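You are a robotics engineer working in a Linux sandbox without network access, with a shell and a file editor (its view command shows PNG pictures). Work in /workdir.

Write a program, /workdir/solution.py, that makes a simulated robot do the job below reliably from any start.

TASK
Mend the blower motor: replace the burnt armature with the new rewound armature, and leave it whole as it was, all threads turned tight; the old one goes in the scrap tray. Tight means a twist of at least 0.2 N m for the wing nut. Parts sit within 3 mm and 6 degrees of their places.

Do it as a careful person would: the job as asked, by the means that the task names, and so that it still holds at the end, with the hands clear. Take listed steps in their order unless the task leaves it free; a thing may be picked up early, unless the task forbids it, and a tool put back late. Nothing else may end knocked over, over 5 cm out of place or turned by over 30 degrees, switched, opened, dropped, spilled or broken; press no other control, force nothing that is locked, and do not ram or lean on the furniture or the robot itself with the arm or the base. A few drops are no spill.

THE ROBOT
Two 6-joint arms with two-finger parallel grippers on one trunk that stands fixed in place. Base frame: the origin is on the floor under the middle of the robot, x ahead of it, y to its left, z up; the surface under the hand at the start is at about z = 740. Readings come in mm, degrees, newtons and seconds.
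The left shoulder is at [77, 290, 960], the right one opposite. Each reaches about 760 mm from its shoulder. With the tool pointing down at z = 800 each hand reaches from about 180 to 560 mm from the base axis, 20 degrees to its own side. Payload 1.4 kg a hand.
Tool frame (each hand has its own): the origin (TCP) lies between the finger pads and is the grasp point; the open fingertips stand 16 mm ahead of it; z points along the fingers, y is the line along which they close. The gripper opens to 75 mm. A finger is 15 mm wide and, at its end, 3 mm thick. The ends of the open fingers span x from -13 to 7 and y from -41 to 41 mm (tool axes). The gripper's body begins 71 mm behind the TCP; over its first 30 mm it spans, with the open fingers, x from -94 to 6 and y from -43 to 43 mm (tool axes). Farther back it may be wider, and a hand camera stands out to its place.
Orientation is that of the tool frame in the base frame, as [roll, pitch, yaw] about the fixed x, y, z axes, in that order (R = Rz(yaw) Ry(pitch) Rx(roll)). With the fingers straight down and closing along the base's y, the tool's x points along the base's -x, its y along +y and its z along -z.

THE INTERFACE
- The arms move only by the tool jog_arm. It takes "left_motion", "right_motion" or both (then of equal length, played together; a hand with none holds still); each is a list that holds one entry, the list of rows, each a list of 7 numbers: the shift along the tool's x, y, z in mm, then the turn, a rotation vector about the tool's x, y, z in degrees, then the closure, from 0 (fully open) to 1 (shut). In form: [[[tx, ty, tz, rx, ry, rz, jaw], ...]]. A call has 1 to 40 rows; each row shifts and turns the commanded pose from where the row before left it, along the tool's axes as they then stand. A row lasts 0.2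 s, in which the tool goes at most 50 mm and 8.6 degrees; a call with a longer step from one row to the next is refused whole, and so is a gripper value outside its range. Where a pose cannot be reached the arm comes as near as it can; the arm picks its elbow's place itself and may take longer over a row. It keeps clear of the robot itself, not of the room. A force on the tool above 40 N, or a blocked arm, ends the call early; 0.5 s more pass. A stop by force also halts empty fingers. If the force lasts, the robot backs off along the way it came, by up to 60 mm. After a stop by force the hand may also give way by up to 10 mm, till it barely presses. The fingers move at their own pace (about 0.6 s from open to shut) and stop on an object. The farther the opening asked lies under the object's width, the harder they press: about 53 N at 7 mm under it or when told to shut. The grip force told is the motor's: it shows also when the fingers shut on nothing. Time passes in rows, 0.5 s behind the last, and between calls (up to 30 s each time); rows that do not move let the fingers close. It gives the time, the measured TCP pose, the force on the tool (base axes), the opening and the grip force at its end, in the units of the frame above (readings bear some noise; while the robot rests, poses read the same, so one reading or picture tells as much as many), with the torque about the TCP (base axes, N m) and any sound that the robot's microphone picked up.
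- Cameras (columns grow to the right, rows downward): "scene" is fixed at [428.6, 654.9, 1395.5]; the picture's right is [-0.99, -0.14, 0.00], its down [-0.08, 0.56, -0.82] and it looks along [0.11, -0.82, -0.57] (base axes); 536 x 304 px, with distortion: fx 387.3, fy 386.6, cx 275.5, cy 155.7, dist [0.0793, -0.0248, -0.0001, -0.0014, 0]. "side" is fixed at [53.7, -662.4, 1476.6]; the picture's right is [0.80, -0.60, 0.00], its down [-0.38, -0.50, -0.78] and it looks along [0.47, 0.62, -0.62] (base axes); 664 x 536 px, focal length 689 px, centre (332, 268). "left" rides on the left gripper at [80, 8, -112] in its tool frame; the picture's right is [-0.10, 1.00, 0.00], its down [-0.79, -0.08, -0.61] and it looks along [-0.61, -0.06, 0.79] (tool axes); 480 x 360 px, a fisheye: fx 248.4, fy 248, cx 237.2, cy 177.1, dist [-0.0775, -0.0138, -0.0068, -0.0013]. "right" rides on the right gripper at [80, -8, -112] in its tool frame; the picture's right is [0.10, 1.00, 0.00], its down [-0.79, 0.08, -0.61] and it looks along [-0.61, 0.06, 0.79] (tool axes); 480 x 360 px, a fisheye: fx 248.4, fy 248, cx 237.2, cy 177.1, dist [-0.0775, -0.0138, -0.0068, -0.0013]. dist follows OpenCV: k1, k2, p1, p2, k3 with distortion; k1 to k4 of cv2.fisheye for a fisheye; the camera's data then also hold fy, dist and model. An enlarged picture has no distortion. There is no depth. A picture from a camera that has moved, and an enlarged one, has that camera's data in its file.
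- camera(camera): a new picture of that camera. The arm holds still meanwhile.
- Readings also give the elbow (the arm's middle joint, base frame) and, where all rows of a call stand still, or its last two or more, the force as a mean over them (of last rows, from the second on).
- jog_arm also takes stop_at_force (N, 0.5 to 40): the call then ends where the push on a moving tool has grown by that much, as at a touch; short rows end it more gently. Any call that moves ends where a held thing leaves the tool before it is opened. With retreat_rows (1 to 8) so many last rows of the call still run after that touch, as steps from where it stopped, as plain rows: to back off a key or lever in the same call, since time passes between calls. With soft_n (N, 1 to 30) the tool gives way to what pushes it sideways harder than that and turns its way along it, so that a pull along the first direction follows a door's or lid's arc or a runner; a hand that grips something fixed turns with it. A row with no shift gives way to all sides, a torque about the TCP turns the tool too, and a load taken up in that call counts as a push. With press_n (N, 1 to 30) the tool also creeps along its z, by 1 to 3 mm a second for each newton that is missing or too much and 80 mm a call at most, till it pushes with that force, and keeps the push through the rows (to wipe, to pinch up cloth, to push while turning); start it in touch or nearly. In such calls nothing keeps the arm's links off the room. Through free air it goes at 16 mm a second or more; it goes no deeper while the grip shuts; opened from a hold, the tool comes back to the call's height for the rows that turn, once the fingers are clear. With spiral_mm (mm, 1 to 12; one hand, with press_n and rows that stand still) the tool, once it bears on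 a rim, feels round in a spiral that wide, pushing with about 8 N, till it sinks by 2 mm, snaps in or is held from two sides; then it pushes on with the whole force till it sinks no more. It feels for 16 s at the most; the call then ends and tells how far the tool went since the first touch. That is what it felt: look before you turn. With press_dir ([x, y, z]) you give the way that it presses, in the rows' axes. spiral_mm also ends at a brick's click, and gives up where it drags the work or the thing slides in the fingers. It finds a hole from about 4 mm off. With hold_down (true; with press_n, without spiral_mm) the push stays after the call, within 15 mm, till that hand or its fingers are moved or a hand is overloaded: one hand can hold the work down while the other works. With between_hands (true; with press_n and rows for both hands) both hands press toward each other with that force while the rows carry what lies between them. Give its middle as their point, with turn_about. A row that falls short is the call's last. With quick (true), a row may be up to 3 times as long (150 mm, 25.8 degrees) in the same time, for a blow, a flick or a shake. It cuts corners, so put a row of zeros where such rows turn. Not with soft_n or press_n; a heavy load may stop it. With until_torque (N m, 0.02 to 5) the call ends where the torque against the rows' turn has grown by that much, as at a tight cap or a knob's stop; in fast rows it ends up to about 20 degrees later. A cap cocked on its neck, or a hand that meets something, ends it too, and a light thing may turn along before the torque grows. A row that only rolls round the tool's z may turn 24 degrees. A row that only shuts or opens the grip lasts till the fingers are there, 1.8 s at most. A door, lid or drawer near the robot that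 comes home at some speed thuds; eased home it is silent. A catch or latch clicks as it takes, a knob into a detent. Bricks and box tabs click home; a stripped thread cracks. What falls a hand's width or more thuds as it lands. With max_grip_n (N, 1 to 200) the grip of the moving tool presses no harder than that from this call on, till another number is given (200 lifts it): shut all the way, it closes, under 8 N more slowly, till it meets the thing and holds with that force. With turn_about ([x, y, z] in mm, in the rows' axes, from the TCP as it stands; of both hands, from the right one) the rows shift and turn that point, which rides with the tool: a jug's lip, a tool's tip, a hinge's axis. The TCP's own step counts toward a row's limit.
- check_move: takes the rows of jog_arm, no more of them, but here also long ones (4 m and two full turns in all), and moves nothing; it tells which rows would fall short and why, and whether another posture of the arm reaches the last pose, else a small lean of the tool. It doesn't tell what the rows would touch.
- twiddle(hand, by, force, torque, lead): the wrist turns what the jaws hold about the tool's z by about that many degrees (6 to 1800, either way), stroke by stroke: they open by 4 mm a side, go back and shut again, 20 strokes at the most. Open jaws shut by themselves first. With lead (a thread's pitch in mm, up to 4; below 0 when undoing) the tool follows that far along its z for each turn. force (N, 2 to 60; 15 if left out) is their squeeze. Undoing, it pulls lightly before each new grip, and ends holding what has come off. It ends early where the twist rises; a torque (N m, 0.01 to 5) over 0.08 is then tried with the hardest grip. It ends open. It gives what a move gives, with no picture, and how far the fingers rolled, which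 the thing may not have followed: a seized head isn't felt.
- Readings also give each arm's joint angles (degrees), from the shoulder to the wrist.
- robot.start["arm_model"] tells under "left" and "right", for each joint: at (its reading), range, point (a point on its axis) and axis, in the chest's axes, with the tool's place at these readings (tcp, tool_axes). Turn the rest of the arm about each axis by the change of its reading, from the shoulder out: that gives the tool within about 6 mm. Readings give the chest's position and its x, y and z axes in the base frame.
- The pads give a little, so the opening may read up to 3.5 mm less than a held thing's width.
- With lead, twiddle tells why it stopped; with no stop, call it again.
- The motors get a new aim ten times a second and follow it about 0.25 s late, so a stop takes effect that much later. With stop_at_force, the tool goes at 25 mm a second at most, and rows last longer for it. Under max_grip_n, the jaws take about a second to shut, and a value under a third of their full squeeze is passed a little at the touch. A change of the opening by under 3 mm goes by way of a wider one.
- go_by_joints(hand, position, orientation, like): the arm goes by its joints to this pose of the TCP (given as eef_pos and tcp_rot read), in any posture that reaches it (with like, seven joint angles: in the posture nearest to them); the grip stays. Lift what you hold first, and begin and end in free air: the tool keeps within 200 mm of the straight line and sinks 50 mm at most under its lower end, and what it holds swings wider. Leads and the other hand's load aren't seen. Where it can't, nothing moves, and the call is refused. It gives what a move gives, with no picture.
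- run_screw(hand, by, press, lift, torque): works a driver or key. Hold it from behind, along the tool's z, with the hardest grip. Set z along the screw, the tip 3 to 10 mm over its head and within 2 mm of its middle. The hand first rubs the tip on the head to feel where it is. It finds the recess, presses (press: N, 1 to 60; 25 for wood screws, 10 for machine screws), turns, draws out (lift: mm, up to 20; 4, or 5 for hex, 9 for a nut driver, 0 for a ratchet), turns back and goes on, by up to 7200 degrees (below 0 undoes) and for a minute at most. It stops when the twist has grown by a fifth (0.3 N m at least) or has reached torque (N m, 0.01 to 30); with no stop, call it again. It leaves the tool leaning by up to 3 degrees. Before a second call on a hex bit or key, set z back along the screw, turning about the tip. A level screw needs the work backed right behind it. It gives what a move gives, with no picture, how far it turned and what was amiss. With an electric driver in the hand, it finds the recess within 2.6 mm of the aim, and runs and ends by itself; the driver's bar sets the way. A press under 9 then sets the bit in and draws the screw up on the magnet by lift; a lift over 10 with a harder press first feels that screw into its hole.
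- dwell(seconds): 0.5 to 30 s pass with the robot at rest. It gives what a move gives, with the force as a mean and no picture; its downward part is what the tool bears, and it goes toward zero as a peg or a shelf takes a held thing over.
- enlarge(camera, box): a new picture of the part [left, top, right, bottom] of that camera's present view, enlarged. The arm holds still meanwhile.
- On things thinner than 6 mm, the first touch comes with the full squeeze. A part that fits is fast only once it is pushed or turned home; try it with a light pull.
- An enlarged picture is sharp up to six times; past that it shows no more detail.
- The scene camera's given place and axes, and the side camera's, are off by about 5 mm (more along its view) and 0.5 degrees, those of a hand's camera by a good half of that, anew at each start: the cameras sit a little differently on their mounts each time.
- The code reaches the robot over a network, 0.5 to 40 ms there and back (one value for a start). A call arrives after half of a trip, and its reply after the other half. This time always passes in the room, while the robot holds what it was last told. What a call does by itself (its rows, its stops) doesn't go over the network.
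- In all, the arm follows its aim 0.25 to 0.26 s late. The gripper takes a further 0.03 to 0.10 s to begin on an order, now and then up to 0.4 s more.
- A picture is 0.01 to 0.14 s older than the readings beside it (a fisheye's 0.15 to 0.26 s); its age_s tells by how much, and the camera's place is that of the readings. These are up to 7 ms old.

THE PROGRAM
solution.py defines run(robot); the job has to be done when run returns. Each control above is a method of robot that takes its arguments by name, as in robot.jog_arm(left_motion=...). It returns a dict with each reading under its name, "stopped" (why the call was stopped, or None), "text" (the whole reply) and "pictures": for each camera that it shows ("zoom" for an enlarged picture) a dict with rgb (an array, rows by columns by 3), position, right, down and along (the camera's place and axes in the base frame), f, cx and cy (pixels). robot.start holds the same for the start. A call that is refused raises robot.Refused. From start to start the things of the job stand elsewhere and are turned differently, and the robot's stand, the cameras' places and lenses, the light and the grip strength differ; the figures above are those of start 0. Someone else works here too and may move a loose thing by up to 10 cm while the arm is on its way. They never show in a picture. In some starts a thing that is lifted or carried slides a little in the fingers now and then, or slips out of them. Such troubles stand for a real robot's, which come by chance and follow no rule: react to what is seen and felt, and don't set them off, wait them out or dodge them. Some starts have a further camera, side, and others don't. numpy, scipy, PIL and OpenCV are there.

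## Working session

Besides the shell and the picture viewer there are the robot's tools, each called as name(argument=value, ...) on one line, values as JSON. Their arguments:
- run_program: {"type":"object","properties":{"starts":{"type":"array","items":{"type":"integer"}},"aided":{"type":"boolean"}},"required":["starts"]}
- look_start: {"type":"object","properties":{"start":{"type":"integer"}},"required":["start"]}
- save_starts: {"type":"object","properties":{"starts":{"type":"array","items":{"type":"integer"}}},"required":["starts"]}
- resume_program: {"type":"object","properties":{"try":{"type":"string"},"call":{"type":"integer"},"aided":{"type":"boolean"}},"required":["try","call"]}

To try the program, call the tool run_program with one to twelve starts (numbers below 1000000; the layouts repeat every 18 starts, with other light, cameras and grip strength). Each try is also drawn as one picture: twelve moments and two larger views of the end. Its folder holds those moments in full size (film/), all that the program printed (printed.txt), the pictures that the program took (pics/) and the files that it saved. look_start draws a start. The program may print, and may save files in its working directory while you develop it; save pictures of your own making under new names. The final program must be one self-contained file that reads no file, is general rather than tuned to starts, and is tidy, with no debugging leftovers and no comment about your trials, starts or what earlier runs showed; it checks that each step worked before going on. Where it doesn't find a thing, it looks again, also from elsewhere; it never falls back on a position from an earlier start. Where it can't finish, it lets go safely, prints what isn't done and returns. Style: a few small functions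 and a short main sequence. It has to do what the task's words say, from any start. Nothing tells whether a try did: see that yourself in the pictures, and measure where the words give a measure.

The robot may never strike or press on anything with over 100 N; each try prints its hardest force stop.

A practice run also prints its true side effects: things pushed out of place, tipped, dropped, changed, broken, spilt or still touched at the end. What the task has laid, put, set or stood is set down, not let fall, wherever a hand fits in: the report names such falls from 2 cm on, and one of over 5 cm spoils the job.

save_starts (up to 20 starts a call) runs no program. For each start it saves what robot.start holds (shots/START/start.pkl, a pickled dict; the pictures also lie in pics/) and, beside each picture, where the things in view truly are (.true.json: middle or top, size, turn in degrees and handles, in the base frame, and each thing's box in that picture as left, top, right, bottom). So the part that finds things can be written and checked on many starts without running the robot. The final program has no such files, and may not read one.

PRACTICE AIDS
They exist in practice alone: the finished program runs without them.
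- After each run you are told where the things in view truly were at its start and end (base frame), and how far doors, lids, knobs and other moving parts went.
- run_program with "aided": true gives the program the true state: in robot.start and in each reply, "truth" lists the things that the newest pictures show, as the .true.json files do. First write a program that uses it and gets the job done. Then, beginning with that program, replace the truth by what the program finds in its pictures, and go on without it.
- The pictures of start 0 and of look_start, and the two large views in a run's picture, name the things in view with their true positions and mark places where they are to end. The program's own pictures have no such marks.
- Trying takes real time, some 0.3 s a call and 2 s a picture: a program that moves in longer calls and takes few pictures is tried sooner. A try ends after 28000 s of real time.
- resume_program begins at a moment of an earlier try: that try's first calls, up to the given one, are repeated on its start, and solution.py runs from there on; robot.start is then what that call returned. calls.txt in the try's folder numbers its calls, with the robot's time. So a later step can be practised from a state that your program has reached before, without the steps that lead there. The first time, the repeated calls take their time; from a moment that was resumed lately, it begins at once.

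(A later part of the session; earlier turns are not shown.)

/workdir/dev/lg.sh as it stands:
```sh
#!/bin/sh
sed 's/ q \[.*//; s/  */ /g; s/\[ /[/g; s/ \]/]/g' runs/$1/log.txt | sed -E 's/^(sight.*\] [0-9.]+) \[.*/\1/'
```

```bash
cd /workdir; sh dev/lg.sh $(ls runs | tail -1) | grep "found\|TROUBLE\|DROP\|shut\| down at\|lower\|!!\|plan.*lean" | sed 's/ F \[.*\] o / o /; s/np.float64//' | cut -c1-130
```

```text
found wing nut [339.56 375.65 745.87] [-0.71 0.52 -0.48] -126.0
plan wing nut ('left', (30.9), 'lean', 1)
TROUBLE 202 the wing nut is not where it was
found wing nut [329.41 350.37 750.28] [-0.01 -0. 1.] 122.0
plan wing nut ('left', (30.4), 'lean', 1)
#225 453s shut at [328.43 349.24 761.09] [-0.43 0.35 -0.12 -0.05 -0. 0.1] o 30.6 50.9
lower wing nut tool z [0.01 -0.05 -1.] y [-0.26 0.96 -0.05] axis [0. -0. 1.]
#234 470s down at [329.3 312.2 760.12] [0.19 -0.49 0.78 0.18 -0.3 0.03] o 30.6 50.6
plan wing nut ('left', (29.0), 'lean', 119)
TROUBLE 247 the wing nut is not where it was
found wing nut [339.95 372.97 746.18] [-0.8 0.37 -0.48] -115.0
plan wing nut ('left', (29.0), 'lean', 119)
TROUBLE 267 the wing nut is not where it was
found wing nut [339.88 373.02 746.2] [-0.8 0.37 -0.48] -115.0
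plan wing nut ('left', (29.0), 'lean', 118)
TROUBLE 287 the wing nut is not where it was
found wing nut [339.89 373.13 746.21] [-0.8 0.37 -0.48] -116.0
plan wing nut ('left', (29.0), 'lean', 118)
 !! 308 jog_arm ['stops so far: 1, the hardest at 40 N', 'stopped in row 3 (left hand): the force on the tool passed its limit at 
 !! 309 dwell ['stops so far: 1, the hardest at 40 N']
TROUBLE 309 the left arm stopped in row 3 (left hand): the force on the tool passed its limit at 40 N (the readings are from after
 !! 310 jog_arm ['stops so far: 1, the hardest at 40 N']
 !! 311 jog_arm ['stops so far: 1, the hardest at 40 N']
 !! 312 dwell ['stops so far: 1, the hardest at 40 N']
plan wing nut ('left', (29.0), 'lean', 118)
 !! 319 jog_arm ['stops so far: 1, the hardest at 40 N']
 !! 320 jog_arm ['stops so far: 1, the hardest at 40 N']
 !! 321 jog_arm ['stops so far: 1, the hardest at 40 N']
 !! 322 dwell ['stops so far: 1, the hardest at 40 N']
 !! 324 jog_arm ['stops so far: 1, the hardest at 40 N']
 !! 325 dwell ['stops so far: 1, the hardest at 40 N']
 !! 327 jog_arm ['stops so far: 1, the hardest at 40 N']
 !! 328 jog_arm ['stops so far: 1, the hardest at 40 N']
 !! 329 jog_arm ['stops so far: 1, the hardest at 40 N']
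 !! 330 jog_arm ['stops so far: 1, the hardest at 40 N']
 !! 331 jog_arm ['stops so far: 1, the hardest at 40 N']
 !! 332 jog_arm ['stops so far: 1, the hardest at 40 N']
 !! 333 jog_arm ['stops so far: 1, the hardest at 40 N']
#333 660s shut at [336.39 376.07 760.35] [0.49 1.51 3.52 0.14 0.03 -0.11] o 30.4 51.3
 !! 334 jog_arm ['stops so far: 1, the hardest at 40 N']
 !! 335 dwell ['stops so far: 1, the hardest at 40 N']
lower wing nut tool z [0.06 -0.11 -0.99] y [0.83 0.55 -0.01] axis [-0.43 0.75 -0.5]
 !! 337 jog_arm ['stops so far: 1, the hardest at 40 N']
 !! 338 jog_arm ['stops so far: 1, the hardest at 40 N']
 !! 339 jog_arm ['stops so far: 1, the hardest at 40 N']
 !! 340 dwell ['stops so far: 1, the hardest at 40 N']
 !! 342 jog_arm ['stops so far: 1, the hardest at 40 N']
#342 680s down at [326.1 386.38 760.86] [-0.13 -1.58 3.09 0.42 0.49 -0.4] o 30.4 51.0
 !! 343 jog_arm ['stops so far: 1, the hardest at 40 N']
 !! 344 jog_arm ['stops so far: 1, the hardest at 40 N']
 !! 345 jog_arm ['stops so far: 1, the hardest at 40 N']
 !! 346 jog_arm ['stops so far: 1, the hardest at 40 N']
 !! 347 jog_arm ['stops so far: 1, the hardest at 40 N']
 !! 348 dwell ['stops so far: 1, the hardest at 40 N']
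found wing nut [331.73 379.28 747.16] [-0.58 0.82 0.01] -145.0
plan wing nut ('left', (20.1), 'lean', 39)
 !! 358 jog_arm ['stops so far: 1, the hardest at 40 N']
 !! 359 jog_arm ['stops so far: 1, the hardest at 40 N']
 !! 360 jog_arm ['stops so far: 1, the hardest at 40 N']
 !! 361 jog_arm ['stops so far: 1, the hardest at 40 N']
 !! 362 dwell ['stops so far: 1, the hardest at 40 N']
 !! 364 jog_arm ['stops so far: 1, the hardest at 40 N']
 !! 365 dwell ['stops so far: 1, the hardest at 40 N']
 !! 367 jog_arm ['stops so far: 1, the hardest at 40 N']
 !! 368 jog_arm ['stops so far: 1, the hardest at 40 N']
 !! 369 jog_arm ['stops so far: 1, the hardest at 40 N']
 !! 370 jog_arm ['stops so far: 1, the hardest at 40 N']
 !! 371 jog_arm ['stops so far: 1, the hardest at 40 N']
 !! 372 jog_arm ['stops so far: 1, the hardest at 40 N']
 !! 373 jog_arm ['stops so far: 1, the hardest at 40 N']
#373 740s shut at [326.83 391.57 757.46] [2.52 2.36 1.24 0.18 -0.63 0.09] o 30.6 51.2
 !! 374 jog_arm ['stops so far: 1, the hardest at 40 N']
 !! 375 dwell ['stops so far: 1, the hardest at 40 N']
lower wing nut tool z [-0.23 0.1 -0.97] y [0.53 0.85 -0.04] axis [-0.37 0.21 0.91]
 !! 377 jog_arm ['stops so far: 1, the hardest at 40 N']
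 !! 378 jog_arm ['stops so far: 1, the hardest at 40 N']
 !! 379 jog_arm ['stops so far: 1, the hardest at 40 N']
 !! 380 dwell ['stops so far: 1, the hardest at 40 N']
 !! 382 jog_arm ['stops so far: 1, the hardest at 40 N']
#382 762s down at [336.1 379.06 770.08] [3.72 -2.92 1.69 0.26 0.17 -0.6] o 30.6 51.2
 !! 383 jog_arm ['stops so far: 1, the hardest at 40 N']
 !! 384 jog_arm ['stops so far: 1, the hardest at 40 N']
 !! 385 jog_arm ['stops so far: 1, the hardest at 40 N']
 !! 386 jog_arm ['stops so far: 1, the hardest at 40 N']
 !! 387 dwell ['stops so far: 1, the hardest at 40 N']
found wing nut [337.19 376.78 748.75] [0. 0. 1.] 57.0
plan wing nut ('left', (30.3), 'lean', 5)
 !! 397 jog_arm ['stops so far: 1, the hardest at 40 N']
 !! 398 jog_arm ['stops so far: 1, the hardest at 40 N']
 !! 399 jog_arm ['stops so far: 1, the hardest at 40 N']
 !! 400 dwell ['stops so far: 1, the hardest at 40 N']
 !! 402 jog_arm ['stops so far: 1, the hardest at 40 N']
 !! 403 dwell ['stops so far: 1, the hardest at 40 N']
 !! 405 jog_arm ['stops so far: 1, the hardest at 40 N']
 !! 406 jog_arm ['stops so far: 1, the hardest at 40 N']
 !! 407 jog_arm ['stops so far: 1, the hardest at 40 N']
 !! 408 jog_arm ['stops so far: 1, the hardest at 40 N']
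 !! 409 jog_arm ['stops so far: 1, the hardest at 40 N']
 !! 410 jog_arm ['stops so far: 1, the hardest at 40 N']
 !! 411 jog_arm ['stops so far: 1, the hardest at 40 N']
#411 810s shut at [334.22 375.94 759.21] [-2.18 -0.52 0.66 -0.18 0.47 0.34] o 30.7 51.2
 !! 412 jog_arm ['stops so far: 1, the hardest at 40 N']
 !! 413 dwell ['stops so far: 1, the hardest at 40 N']
 !! 415 jog_arm ['stops so far: 1, the hardest at 40 N']
 !! 416 jog_arm ['stops so far: 1, the hardest at 40 N']
 !! 417 jog_arm ['stops so far: 1, the hardest at 40 N']
 !! 418 jog_arm ['stops so far: 1, the hardest at 40 N']
DROPPED 60
 !! 419 jog_arm ['stops so far: 1, the hardest at 40 N']
 !! 420 jog_arm ['stops so far: 1, the hardest at 40 N']
 !! 421 dwell ['stops so far: 1, the hardest at 40 N']
 !! 429 jog_arm ['stops so far: 1, the hardest at 40 N']
 !! 430 jog_arm ['stops so far: 1, the hardest at 40 N']
 !! 431 jog_arm ['stops so far: 1, the hardest at 40 N']
 !! 432 dwell ['stops so far: 1, the hardest at 40 N']
 !! 441 jog_arm ['stops so far: 1, the hardest at 40 N']
 !! 442 jog_arm ['stops so far: 1, the hardest at 40 N']
 !! 443 dwell ['stops so far: 1, the hardest at 40 N']
 !! 452 jog_arm ['stops so far: 1, the hardest at 40 N']
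 !! 453 jog_arm ['stops so far: 1, the hardest at 40 N']
 !! 454 dwell ['stops so far: 1, the hardest at 40 N']
 !! 462 jog_arm ['stops so far: 1, the hardest at 40 N']
 !! 463 jog_arm ['stops so far: 1, the hardest at 40 N']
 !! 464 dwell ['stops so far: 1, the hardest at 40 N']
found wing nut [292.91 383.02 746.93] [1. 0. -0.02] 90.0
plan wing nut ('left', (24.7), 'lean', 71)
 !! 474 jog_arm ['stops so far: 1, the hardest at 40 N']
 !! 475 jog_arm ['stops so far: 1, the hardest at 40 N']
 !! 476 jog_arm ['stops so far: 1, the hardest at 40 N']
 !! 477 dwell ['stops so far: 1, the hardest at 40 N']
 !! 479 jog_arm ['stops so far: 1, the hardest at 40 N']
 !! 480 dwell ['stops so far: 1, the hardest at 40 N']
 !! 482 jog_arm ['stops so far: 1, the hardest at 40 N']
 !! 483 jog_arm ['stops so far: 1, the hardest at 40 N']
 !! 484 jog_arm ['stops so far: 1, the hardest at 40 N']
 !! 485 jog_arm ['stops so far: 1, the hardest at 40 N']
 !! 486 jog_arm ['stops so far: 1, the hardest at 40 N']
 !! 487 jog_arm ['stops so far: 1, the hardest at 40 N']
 !! 488 jog_arm ['stops so far: 1, the hardest at 40 N']
#488 914s shut at [298.23 383.41 761.27] [1.15 0.49 3.36 0.58 -0.14 -0.16] o 30.6 51.0
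 !! 489 jog_arm ['stops so far: 1, the hardest at 40 N']
 !! 490 dwell ['stops so far: 1, the hardest at 40 N']
lower wing nut tool z [0.37 0.63 -0.68] y [-0.86 0.52 0.01] axis [0.21 0.37 0.91]
 !! 492 jog_arm ['stops so far: 1, the hardest at 40 N']
 !! 493 jog_arm ['stops so far: 1, the hardest at 40 N']
 !! 494 jog_arm ['stops so far: 1, the hardest at 40 N']
 !! 495 dwell ['stops so far: 1, the hardest at 40 N']
 !! 497 jog_arm ['stops so far: 1, the hardest at 40 N']
#497 937s down at [324.16 375.51 761.28] [-1.02 1.01 -0.47 1.85 0.18 -0.2] o 30.6 51.3
 !! 498 jog_arm ['stops so far: 1, the hardest at 40 N']
 !! 499 jog_arm ['stops so far: 1, the hardest at 40 N']
 !! 500 jog_arm ['stops so far: 1, the hardest at 40 N']
 !! 501 jog_arm ['stops so far: 1, the hardest at 40 N']
 !! 502 dwell ['stops so far: 1, the hardest at 40 N']
found wing nut [327.06 379.69 748.75] [0. -0. 1.] 150.0
plan wing nut ('left', (29.0), 'lean', 5)
 !! 512 jog_arm ['stops so far: 1, the hardest at 40 N']
 !! 513 jog_arm ['stops so far: 1, the hardest at 40 N']
 !! 514 jog_arm ['stops so far: 1, the hardest at 40 N']
 !! 515 dwell ['stops so far: 1, the hardest at 40 N']
 !! 517 jog_arm ['stops so far: 1, the hardest at 40 N']
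 !! 518 dwell ['stops so far: 1, the hardest at 40 N']
 !! 520 jog_arm ['stops so far: 1, the hardest at 40 N']
 !! 521 jog_arm ['stops so far: 1, the hardest at 40 N']
#521 977s shut at [327.68 378.93 758.51] [0.79 0.88 -0.07 -0.03 -0.12 -0.11] o 30.6 50.9
 !! 522 jog_arm ['stops so far: 1, the hardest at 40 N']
 !! 523 dwell ['stops so far: 1, the hardest at 40 N']
 !! 525 jog_arm ['stops so far: 1, the hardest at 40 N']
 !! 526 jog_arm ['stops so far: 1, the hardest at 40 N']
 !! 527 jog_arm ['stops so far: 1, the hardest at 40 N']
 !! 528 jog_arm ['heard: thud', 'stops so far: 1, the hardest at 40 N']
DROPPED 100
 !! 529 jog_arm ['stops so far: 1, the hardest at 40 N']
 !! 530 jog_arm ['stops so far: 1, the hardest at 40 N']
 !! 531 dwell ['stops so far: 1, the hardest at 40 N']
found wing nut [327.97 383.75 748.75] [-0. 0. 1.] 120.0
plan wing nut ('left', (30.4), 'lean', 5)
 !! 541 jog_arm ['stops so far: 1, the hardest at 40 N']
 !! 542 jog_arm ['stops so far: 1, the hardest at 40 N']
 !! 543 jog_arm ['stops so far: 1, the hardest at 40 N']
 !! 544 dwell ['stops so far: 1, the hardest at 40 N']
 !! 546 jog_arm ['stops so far: 1, the hardest at 40 N']
 !! 547 dwell ['stops so far: 1, the hardest at 40 N']
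 !! 549 jog_arm ['stops so far: 1, the hardest at 40 N']
 !! 550 jog_arm ['stops so far: 1, the hardest at 40 N']
#550 1022s shut at [327.93 384.56 759.07] [0.54 1.8 0.51 0.18 0.08 0.23] o 30.6 51.3
 !! 551 jog_arm ['stops so far: 1, the hardest at 40 N']
 !! 552 dwell ['stops so far: 1, the hardest at 40 N']
 !! 554 jog_arm ['stops so far: 1, the hardest at 40 N']
 !! 555 jog_arm ['stops so far: 1, the hardest at 40 N']
 !! 556 jog_arm ['heard: thud', 'stops so far: 1, the hardest at 40 N']
DROPPED 150
 !! 557 jog_arm ['stops so far: 1, the hardest at 40 N']
 !! 558 dwell ['stops so far: 1, the hardest at 40 N']
found wing nut [328.44 383.72 748.75] [0. -0. 1.] 170.0
plan wing nut ('left', (27.7), 'lean', 5)
 !! 568 jog_arm ['stops so far: 1, the hardest at 40 N']
 !! 569 jog_arm ['stops so far: 1, the hardest at 40 N']
 !! 570 jog_arm ['stops so far: 1, the hardest at 40 N']
 !! 571 dwell ['stops so far: 1, the hardest at 40 N']
 !! 573 jog_arm ['stops so far: 1, the hardest at 40 N']
 !! 574 dwell ['stops so far: 1, the hardest at 40 N']
 !! 576 jog_arm ['stops so far: 1, the hardest at 40 N']
 !! 577 jog_arm ['stops so far: 1, the hardest at 40 N']
 !! 578 jog_arm ['stops so far: 1, the hardest at 40 N']
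 !! 579 jog_arm ['stops so far: 1, the hardest at 40 N']
 !! 580 jog_arm ['stops so far: 1, the hardest at 40 N']
#580 1069s shut at [329.32 382.2 758.98] [0.78 0.26 0.43 0.43 0.03 -0.2] o 30.6 50.5
 !! 581 jog_arm ['stops so far: 1, the hardest at 40 N']
 !! 582 dwell ['stops so far: 1, the hardest at 40 N']
 !! 584 jog_arm ['stops so far: 1, the hardest at 40 N']
 !! 585 jog_arm ['stops so far: 1, the hardest at 40 N']
 !! 586 jog_arm ['stops so far: 1, the hardest at 40 N']
 !! 587 jog_arm ['stops so far: 1, the hardest at 40 N']
DROPPED 40
 !! 588 jog_arm ['stops so far: 1, the hardest at 40 N']
 !! 589 jog_arm ['stops so far: 1, the hardest at 40 N']
 !! 590 dwell ['stops so far: 1, the hardest at 40 N']
 !! 599 jog_arm ['stops so far: 1, the hardest at 40 N']
 !! 600 jog_arm ['stops so far: 1, the hardest at 40 N']
 !! 601 dwell ['stops so far: 1, the hardest at 40 N']
 !! 609 jog_arm ['stops so far: 1, the hardest at 40 N']
 !! 610 jog_arm ['stops so far: 1, the hardest at 40 N']
 !! 611 dwell ['stops so far: 1, the hardest at 40 N']
 !! 620 jog_arm ['stops so far: 1, the hardest at 40 N']
 !! 621 jog_arm ['stops so far: 1, the hardest at 40 N']
 !! 622 dwell ['stops so far: 1, the hardest at 40 N']
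 !! 630 jog_arm ['stops so far: 1, the hardest at 40 N']
 !! 631 jog_arm ['stops so far: 1, the hardest at 40 N']
 !! 632 dwell ['stops so far: 1, the hardest at 40 N']
found wing nut [288.9 384.44 746.92] [1. 0.01 -0.02] 91.0
plan wing nut ('left', (25.6), 'lean', 66)
 !! 642 jog_arm ['stops so far: 1, the hardest at 40 N']
 !! 643 jog_arm ['stops so far: 1, the hardest at 40 N']
 !! 644 jog_arm ['stops so far: 1, the hardest at 40 N']
 !! 645 dwell ['stops so far: 1, the hardest at 40 N']
 !! 647 jog_arm ['stops so far: 1, the hardest at 40 N']
 !! 648 dwell ['stops so far: 1, the hardest at 40 N']
 !! 650 jog_arm ['stops so far: 1, the hardest at 40 N']
 !! 651 jog_arm ['stops so far: 1, the hardest at 40 N']
 !! 652 jog_arm ['stops so far: 1, the hardest at 40 N']
 !! 653 jog_arm ['stops so far: 1, the hardest at 40 N']
 !! 654 jog_arm ['stops so far: 1, the hardest at 40 N']
 !! 655 jog_arm ['stops so far: 1, the hardest at 40 N']
 !! 656 jog_arm ['stops so far: 1, the hardest at 40 N']
#656 1178s shut at [295.73 384.84 761.63] [1.14 0.52 3.82 0.08 -0.37 0.05] o 30.6 50.5
 !! 657 jog_arm ['stops so far: 1, the hardest at 40 N']
 !! 658 dwell ['stops so far: 1, the hardest at 40 N']
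lower wing nut tool z [0.33 -0.58 -0.75] y [0.86 0.51 -0.01] axis [0.21 -0.37 0.91]
 !! 660 jog_arm ['stops so far: 1, the hardest at 40 N']
 !! 661 jog_arm ['stops so far: 1, the hardest at 40 N']
 !! 662 jog_arm ['stops so far: 1, the hardest at 40 N']
 !! 663 dwell ['stops so far: 1, the hardest at 40 N']
 !! 665 jog_arm ['stops so far: 1, the hardest at 40 N']
#665 1202s down at [324.66 391.27 764.05] [-1.29 1.74 0.46 -0.8 0.21 1.06] o 30.6 50.9
 !! 666 jog_arm ['stops so far: 1, the hardest at 40 N']
 !! 667 jog_arm ['stops so far: 1, the hardest at 40 N']
 !! 668 jog_arm ['stops so far: 1, the hardest at 40 N']
 !! 669 jog_arm ['stops so far: 1, the hardest at 40 N']
 !! 670 jog_arm ['stops so far: 1, the hardest at 40 N']
 !! 671 dwell ['stops so far: 1, the hardest at 40 N']
 !! 680 jog_arm ['stops so far: 1, the hardest at 40 N']
 !! 681 jog_arm ['stops so far: 1, the hardest at 40 N']
 !! 682 dwell ['stops so far: 1, the hardest at 40 N']
 !! 690 jog_arm ['stops so far: 1, the hardest at 40 N']
 !! 691 jog_arm ['stops so far: 1, the hardest at 40 N']
 !! 692 dwell ['stops so far: 1, the hardest at 40 N']
found wing nut [327.69 389.99 748.73] [-0. 0. 1.] 30.0
plan wing nut ('left', (28.9), 'lean', 5)
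 !! 702 jog_arm ['stops so far: 1, the hardest at 40 N']
 !! 703 jog_arm ['stops so far: 1, the hardest at 40 N']
 !! 704 jog_arm ['stops so far: 1, the hardest at 40 N']
 !! 705 dwell ['stops so far: 1, the hardest at 40 N']
 !! 707 jog_arm ['stops so far: 1, the hardest at 40 N']
 !! 708 dwell ['stops so far: 1, the hardest at 40 N']
 !! 710 jog_arm ['stops so far: 1, the hardest at 40 N']
 !! 711 jog_arm ['stops so far: 1, the hardest at 40 N']
#711 1278s shut at [326.55 390.83 758.58] [-0.25 0.21 0.1 0.07 -0.18 0.03] o 30.6 51.2
 !! 712 jog_arm ['stops so far: 1, the hardest at 40 N']
 !! 713 dwell ['stops so far: 1, the hardest at 40 N']
 !! 715 jog_arm ['stops so far: 1, the hardest at 40 N']
 !! 716 jog_arm ['stops so far: 1, the hardest at 40 N']
 !! 717 jog_arm ['stops so far: 1, the hardest at 40 N']
 !! 718 jog_arm ['heard: thud', 'stops so far: 1, the hardest at 40 N']
DROPPED 120
```

```bash
cd /workdir; ls; ls src dev; wc -l src/*.py; cat build.sh; cat dev/x16.py
```

```text
__pycache__
build.sh
dev
my
pics
runs
shots
solution.py
src
src_v1
src_v2
src_v3
src_v4
start0
dev:
all.sh
an3.py
base.py
blob.py
blob.sh
bundle.py
col.py
dbg.py
dry.py
drysum.py
ed.py
err1.py
err2.py
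err3.py
err4.py
err5.py
fing0.py
fing1.py
fric.py
geo0.py
geo1.py
geo2.py
geo3.py
h1.py
kin.py
lg.sh
lying.py
nutplan.py
off.py
p1.py
replay.py
sheet.py
slides.py
stiff.py
stiff2.py
stiff3.py
sv.py
t1.py
t2.py
vis0.py
x1.py
x10.py
x11.py
x12.py
x13.py
x14.py
x15.py
x16.py
x17.py
x18.py
x2.py
x3.py
x4.py
x5.py
x6.py
x7.py
x8.py
x9.py

src:
a_frames.py
b_shapes.py
c_vision.py
d_arm.py
e_bench.py
f_search.py
g_handle.py
h_nuts.py
i_job.py
   66 src/a_frames.py
  156 src/b_shapes.py
  102 src/c_vision.py
  189 src/d_arm.py
  128 src/e_bench.py
  159 src/f_search.py
  218 src/g_handle.py
  153 src/h_nuts.py
   93 src/i_job.py
 1264 total
#!/bin/sh
cat src/[a-z]_*.py dev/dbg.py "$@" > solution.py && python3 -m py_compile solution.py

def run(robot):
    mend(Bench(Spy(robot)))
```

```bash
cd /workdir; cat src/a_frames.py src/b_shapes.py src/c_vision.py
```

```text
from collections import namedtuple
from functools import cache, cached_property

import cv2
import numpy as np
from scipy.ndimage import gaussian_filter, maximum_filter, minimum_filter1d
from scipy.spatial import ConvexHull
from scipy.spatial.transform import Rotation

inv, norm = np.linalg.inv, np.linalg.norm
TABLE = 740.0


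class Trouble(Exception):
    """A step did not work."""


# ---------------------------------------------------------------- poses (mm, degrees; all take stacks)

def frame(shift=(0, 0, 0), turn=(0, 0, 0)):
    """The pose with this position and rotation vector."""
    shift, turn = np.broadcast_arrays(np.array(shift, float), np.array(turn, float))
    T = np.zeros(shift.shape[:-1] + (4, 4))
    rotation = Rotation.from_rotvec(np.radians(turn).reshape(-1, 3))
    T[..., :3, :3] = rotation.as_matrix().reshape(shift.shape + (3,))
    T[..., :3, 3], T[..., 3, 3] = shift, 1
    return T


def from_axes(axes):
    return frame(turn=Rotation.from_matrix(np.transpose(axes)).as_rotvec(degrees=True))


def spin(angle):
    return frame(turn=np.multiply.outer(angle, (0, 0, 1)))


def up(height):
    return frame(np.multiply.outer(height, (0, 0, 1)))


def apply(T, points):
    return points @ T[..., :3, :3].swapaxes(-1, -2) + T[..., None, :3, 3]


def gap(A, B):
    """The shift and turn, in base axes, that lead from pose A to pose B."""
    shift = B[..., :3, 3] - A[..., :3, 3]
    R = (B[..., :3, :3] @ A[..., :3, :3].swapaxes(-1, -2)).reshape(-1, 3, 3)
    return np.concatenate([shift, np.degrees(Rotation.from_matrix(R).as_rotvec()).reshape(shift.shape)], -1)


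def moved(T, step):
    """Pose T after a shift and a turn about its own origin, both in base axes."""
    out = frame(turn=step[..., 3:]) @ T
    out[..., :3, 3] = T[..., :3, 3] + step[..., :3]
    return out


def heading(T):
    return np.degrees(np.arctan2(T[..., 1, 0], T[..., 0, 0]))


def pointing(point, yaw, lean):
    """A tool pose with the fingers down, their tips swung towards the direction yaw by lean."""
    return frame(point) @ spin(yaw) @ frame(turn=np.multiply.outer(180 - np.asarray(lean), (0, 1, 0)))


# ---------------------------------------------------------------- solids

GOOD_FIT = .55  # the share of an outline that has to show in a picture
FAR = 40.0


def rod(radius, low, high, x=0, y=0, top=None, sides=32):
    angle = (np.arange(sides) + .5) * 2 * np.pi / sides
    return np.vstack([np.c_[x + r * np.cos(angle), y + r * np.sin(angle), np.full(sides, z)]
                      for r, z in ((radius, low), (top or radius, high))])


def block(xs, ys, zs):
    return np.array([(x, y, z) for x in xs for y in ys for z in zs], float)


class Shape:
    """A solid of convex pieces, each given as (stuff, corners). Stuff "vague" hides things but shows no edges."""

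    def __init__(self, *pieces, least_fit=GOOD_FIT):
        self.stuff, self.least_fit = np.array([stuff for stuff, _ in pieces]), least_fit
        self.corners = np.vstack([corners for _, corners in pieces])
        self.middle = (self.corners.min(0) + self.corners.max(0)) / 2
        self.planes, self.bounds, self.faces, edges = [], [], [], []
        for i, (stuff, corners) in enumerate(pieces):
            hull = ConvexHull(corners)
            self.faces.extend(corners[hull.simplices])
            self.planes.append(np.unique(hull.equations.round(5), axis=0))
            self.bounds.append((corners.min(0), corners.max(0)))
            normals = hull.equations[:, :3]
            for (face, j), other in np.ndenumerate(hull.neighbors):
                if other > face and normals[face] @ normals[other] < .9999:
                    edges.append([*corners[np.delete(hull.simplices[face], j)], normals[face], normals[other], [i] * 3])
        self.starts, self.ends, self.left, self.right, piece = np.array(edges).swapaxes(0, 1)
        self.piece = piece[:, 0].astype(int)

    @cached_property
    def surface(self):
        """Points all over the faces."""
        mix = np.array([(i, j, 16 - i - j) for i in range(17) for j in range(17 - i)]) / 16
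        points = (mix @ np.array(self.faces)).reshape(-1, 3)
        cells = points // (norm(np.ptp(points, axis=0)) / 16)
        return np.vstack([self.corners[::1 + len(self.corners) // 130], points[np.unique(cells, axis=0, return_index=True)[1]]])

    def hides(self, eye, points, swell=None):
        """Which points lie behind this solid, seen from eye."""
        hidden = np.zeros(len(points), bool)
        for i, planes in enumerate(self.planes):
            rate = (points - eye) @ planes[:, :3].T
            meet = ((-.15 if swell is None else swell[:, i, None]) - planes @ np.r_[eye, 1]) / (rate + 1e-12)
            hidden |= np.where(rate < 0, meet, 0).max(1) < np.minimum(np.where(rate > 0, meet, 1).min(1), 1)
        return hidden

    def outline(self, eye, spacing):
        """Points along the edges that eye sees, and the edges' directions there."""
        left, right = (((eye - self.starts) * n).sum(1) > 0 for n in (self.left, self.right))
        sharp = (self.left * self.right).sum(1) < .8
        edge = np.flatnonzero(((left != right) | left & sharp) & (self.stuff[self.piece] != "vague"))
        lengths = np.cumsum(norm(self.ends[edge] - self.starts[edge], axis=1))
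        along = np.arange(spacing / 2, lengths[-1], spacing)
        k = np.searchsorted(lengths, along)
        ways = self.ends[edge[k]] - self.starts[edge[k]]
        ways /= norm(ways, axis=1)[:, None]
        points, own = self.ends[edge[k]] - (lengths[k] - along)[:, None] * ways, self.piece[edge[k], None]
        seamless = (own != np.arange(len(self.stuff))) & (self.stuff[own] == self.stuff)
        seen = ~self.hides(eye, points, np.where(seamless, .1, -.15))
        return points[seen], ways[seen]

    def distance(self, points):
        """How far the points lie outside, up to FAR."""
        out = np.full(points.shape[:-1], FAR)
        close = (abs(points - self.middle) < np.ptp(self.corners, axis=0) / 2 + FAR).all(-1)
        points, least = points[close], out[close]
        for planes, (low, high) in zip(self.planes, self.bounds):
            near = ((points > low - FAR) & (points < high + FAR)).all(-1)
            least[near] = np.minimum(least[near], (points[near] @ planes[:, :3].T + planes[:, 3]).max(1))
        out[close] = least
        return out


SIDES = (-1, 1)
STUD_Y, BRIDGE_Z, NUT_Z, STUD_TOP, BEARING_Z = 46, 91, 99, 107.5, 10
STATOR = Shape(
    ("blue", block((-49.5, 49.5), (-74.5, 74.5), (0, 7))), ("label", block((-47.9, -34), (-35, 35), (6, 7.3))),
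    ("olive", rod(30.7, 7, 56.5, sides=48)), ("dark", rod(28.4, 55, 56.8, sides=48)),
    *[("steel", rod(6.5, 7, BRIDGE_Z, y=STUD_Y * s)) for s in SIDES],
    *[("steel", rod(3, BRIDGE_Z, STUD_TOP, y=STUD_Y * s)) for s in SIDES],
    *[("olive", block((-9, 9), (27 * s, 54 * s), (51.7, 56.2))) for s in SIDES],
    *[("steel", rod(4.45, 7, 9.7, 38.3 * s, 63 * t, sides=6)) for s in SIDES for t in SIDES])
BRIDGE = Shape(
    ("grey", block((-10.6, 10.6), (-46, 46), (0, 8))), ("grey", rod(15.1, 0, 8)), ("brass", rod(10.9, 8, 15.5)),
    *[("grey", rod(11.4, 0, 8, y=STUD_Y * s)) for s in SIDES],
    *[("dark", block((-6.6, 6.6), (17 * s, 34 * s), (-16, 0))) for s in SIDES])
WING = [(3.2, 1), (11.7, 5.1), (15.6, 10.5), (15.6, 16.7), (11, 17.5), (3.2, 4.2)]
NUT = Shape(("brass", rod(7.1, 0, 8.5)),
            *[("brass", np.array([(r * s, y, z) for r, z in WING for y in (-1.64, 1.64)])) for s in SIDES])
ARMATURE = Shape(
    ("steel", rod(4, 0, 111.3)), ("core", rod(22.3, 18, 49.3, sides=48)), ("copper", rod(13.6, 55, 75.8)),
    ("white", rod(7.2, 75.8, 79.4)), ("vague", rod(21.5, 49.3, 61, top=17)), ("vague", rod(14, 10, 18, top=20)),
    least_fit=.42)
REST = Shape(("wood", block((-30, 30), (-75, 75), (0, 8))),
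             *[("disc", rod(24.5, 8, 18, y=45 * s, sides=48)) for s in SIDES],
             *[("hole", rod(6, 17, 18.2, y=45 * s)) for s in SIDES])
TRAY = Shape(("red", block((-54, 54), (-79, 79), (0, 4))),
             *[("red", block((52 * s, 55 * s), (-80, 80), (0, 30))) for s in SIDES],
             *[("red", block((-55, 55), (77 * s, 80 * s), (0, 30))) for s in SIDES])
PALM = Shape(("vague", block((-94, 8), (-55, 55), (-120, -56))))
WRIST = Shape(("vague", rod(60, -270, -120, x=-45, sides=8)), ("vague", block((0, 105), (-28, 28), (-138, -102))))


@cache
def fingers(opening):
    levels = [(16, -.3, 2.75), (-9.4, .67, 7.34), (-60, 4.1, 28.7)]
    return Shape(*[("rubber", np.array([
        (x, s * (opening / 2 + y), z) for z, inner, outer in pair
        for x, y in ((6.5, inner), (6.5, outer), (.9 * z - 20.2, inner), (.9 * z - 20.2, inner + 2))]))
        for s in SIDES for pair in (levels[:2], levels[1:])],
        *[("vague", np.vstack([block((-96, -60), (s * opening / 2, s * (opening / 2 + 28)), (-75, -50)),
                               block((-32, -28), (s * (opening / 2 + 1), s * (opening / 2 + 4)), (-12,))])) for s in SIDES])


NOWHERE = up(-1e4)


class Thing:
    """A solid and where it is believed to be: by itself, or riding on a base (another thing or an arm)."""

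    def __init__(self, name, shape, place=NOWHERE, base=None):
        self.name, self.shape, self.place, self.base = name, shape, place, base
        self.seat = place if base else None

    @property
    def lost(self):
        return self.pose[2, 3] < 0

    @property
    def berth(self):
        """The extra distance to keep: an armature that stands by itself topples at a touch."""
        return 15 if self.shape is ARMATURE and not self.base else 0

    @property
    def pose(self):
        return self.base.pose @ self.place if self.base else self.place

    def put(self, pose, base=None):
        self.place, self.base = inv(base.pose) @ pose if base else pose, base

    @property
    def middle(self):
        return apply(self.pose, self.shape.middle[None])[0]

    @property
    def corners(self):
        return apply(self.pose, self.shape.corners)


# ---------------------------------------------------------------- fitting solids to the edges in a picture

class Picture:
    """An enlarged (so undistorted) picture, taken from the camera pose eye."""

    def __init__(self, data, eye):
        self.rgb, self.eye = np.asarray(data["rgb"]), eye
        self.focal, self.centre = data["f"], np.array([data["cx"], data["cy"]]) - .5
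        self.size = np.array(self.rgb.shape[1::-1])
        self.smooth = cv2.GaussianBlur(np.sqrt(self.rgb.astype(np.float32) + 8), (0, 0), .8)

    def project(self, points):
        p = (points - self.eye[:3, 3]) @ self.eye[:3, :3]
        return p[..., :2] / np.maximum(p[..., 2:], 1e-3) * self.focal + self.centre

    def shows(self, points, others):
        pixels = self.project(points)
        seen = ((pixels > 3) & (pixels < self.size - 4)).all(1)
        for other in others:
            back = inv(other.pose)
            seen[seen] = ~other.shape.hides((back @ self.eye)[:3, 3], apply(back, points[seen]))
        return seen

    def outline(self, shape, pose, others, spacing=4):
        """Edge points of a solid that should show, their pixels and the edges' normals there."""
        eye = (inv(pose) @ self.eye)[:3, 3]
        points, ways = shape.outline(eye, spacing * norm(eye - shape.middle) / self.focal)
        points, ways = apply(pose, points), ways @ pose[:3, :3].T
        seen = self.shows(points, others)
        pixels = self.project(points[seen])
        normals = (self.project(points[seen] + .1 * ways[seen]) - pixels) @ [[0, 1], [-1, 0]]
        return points[seen], pixels, normals / (norm(normals, axis=1)[:, None] + 1e-12)

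    def edge_near(self, pixels, normals, reach):
        """How far along each normal the likeliest edge lies, and how clear it is (0 to 1)."""
        steps = np.arange(-reach - 2, reach + 3)
        line = pixels[:, None] + steps[:, None] * normals[:, None]
        beside = (normals @ [[0, 1], [-1, 0]])[:, None]
        colour = sum(cv2.remap(self.smooth, (line + k * beside).astype(np.float32), None, cv2.INTER_LINEAR,
                               borderMode=cv2.BORDER_REPLICATE) for k in (-1.5, 0, 1.5)) / 3
        slope = norm(colour[:, 2:] - colour[:, :-2], axis=2)
        peak = (slope[:, 1:-1] >= slope[:, 2:]) & (slope[:, 1:-1] > slope[:, :-2])
        best = (np.sqrt(slope[:, 1:-1]) * np.exp(-(steps[2:-2] / reach) ** 2) * peak).argmax(1)
        a, b, c = (slope[np.arange(len(best)), best + k] for k in range(3))
        offset = best - reach + np.clip(.5 * (a - c) / (a - 2 * b + c - 1e-9), -1, 1)
        return offset, np.clip((b - .25) / .6, 0, 1) * peak.any(1)

    @cached_property
    def edge_distances(self):
        """For each of twelve directions, the distance of every pixel to an edge that runs so."""
        gx, gy = cv2.Sobel(self.smooth, -1, 1, 0), cv2.Sobel(self.smooth, -1, 0, 1)
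        xx, xy, yy = (gx * gx).sum(2), (gx * gy).sum(2), (gy * gy).sum(2)
        angle, strength = np.arctan2(2 * xy, xx - yy) / 2, 125 * np.sqrt(xx + yy)
        edges = cv2.Canny(*((strength * f(angle)).astype(np.int16) for f in (np.cos, np.sin)), 200, 400, L2gradient=True)
        return np.array([cv2.distanceTransform(np.uint8((edges == 0) | (np.cos(2 * angle - k * np.pi / 6) < .86)),
                                               cv2.DIST_L2, 3) for k in range(12)])


def spread(*sigmas, axes=np.eye(4)):
    """The covariance of a shift and a turn with these spreads along the axes of a pose."""
    R = np.kron(np.eye(2), axes[:3, :3])
    return R @ np.diag(np.square(sigmas)) @ R.T


def about(pivot, step):
    """The motion that turns about the point pivot, then shifts."""
    return frame(pivot + step[..., :3], step[..., 3:]) @ frame(-pivot)


def search(picture, shape, pose, others, cov, pivot):
    """The step, drawn from cov, that lays the outline best on the picture's edges."""
    rng = np.random.default_rng(0)
    points, _, normals = (a[::1 + len(a) // 200] for a in picture.outline(shape, pose, others, 5))
    way = np.round(np.arctan2(normals[:, 1], normals[:, 0]) * 12 / np.pi).astype(int) % 12
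    root = np.linalg.cholesky(cov).T
    draws = rng.normal(size=(2400, 6))
    for level, blur in enumerate((12, 9, 6, 4, 3, 2.5, 2)):
        pixels = np.clip(picture.project(apply(about(pivot, draws @ root), points)).round(), 0, picture.size - 1).astype(int)
        near = 1 / (1 + (picture.edge_distances[way, pixels[..., 1], pixels[..., 0]] / blur) ** 2)
        best = draws[np.argsort(.001 * (draws ** 2).sum(1) * len(points) - near.sum(1))[:30]]
        draws = np.vstack([best, np.repeat(best, 30, 0) + rng.normal(size=(900, 6)) * .35 * .7 ** level])
    return best[0] @ root


def fit(picture, shape, pose, others, cov, pivot):
    """The step about pivot that brings a solid onto its edges; the share of edges met; the step's information."""
    step = search(picture, shape, pose, others, cov, pivot)
    for reach in (8, 8, 6, 4, 4, 3, 3):
        points, pixels, normals = picture.outline(shape, about(pivot, step) @ pose, others)
        if len(points) < 30:
            return step, 0, None
        offset, clear = picture.edge_near(pixels, normals, reach)
        nudged = picture.project(apply(about(pivot + step[:3], np.eye(6) * .01), points))
        J = ((nudged - pixels) * normals).sum(2).T / .01
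        change = np.zeros(6)
        for _ in range(6):
            weighed = J.T * clear / (1 + ((offset - J @ change) * 5 / reach) ** 2) / 3
            change = np.linalg.solve(weighed @ J + inv(cov), weighed @ offset - inv(cov) @ step)
        step = gap(np.eye(4), moved(frame(step[:3], step[3:]), change))
    return step, np.mean(clear * (abs(offset - J @ change) < 1.5)), weighed @ J
```

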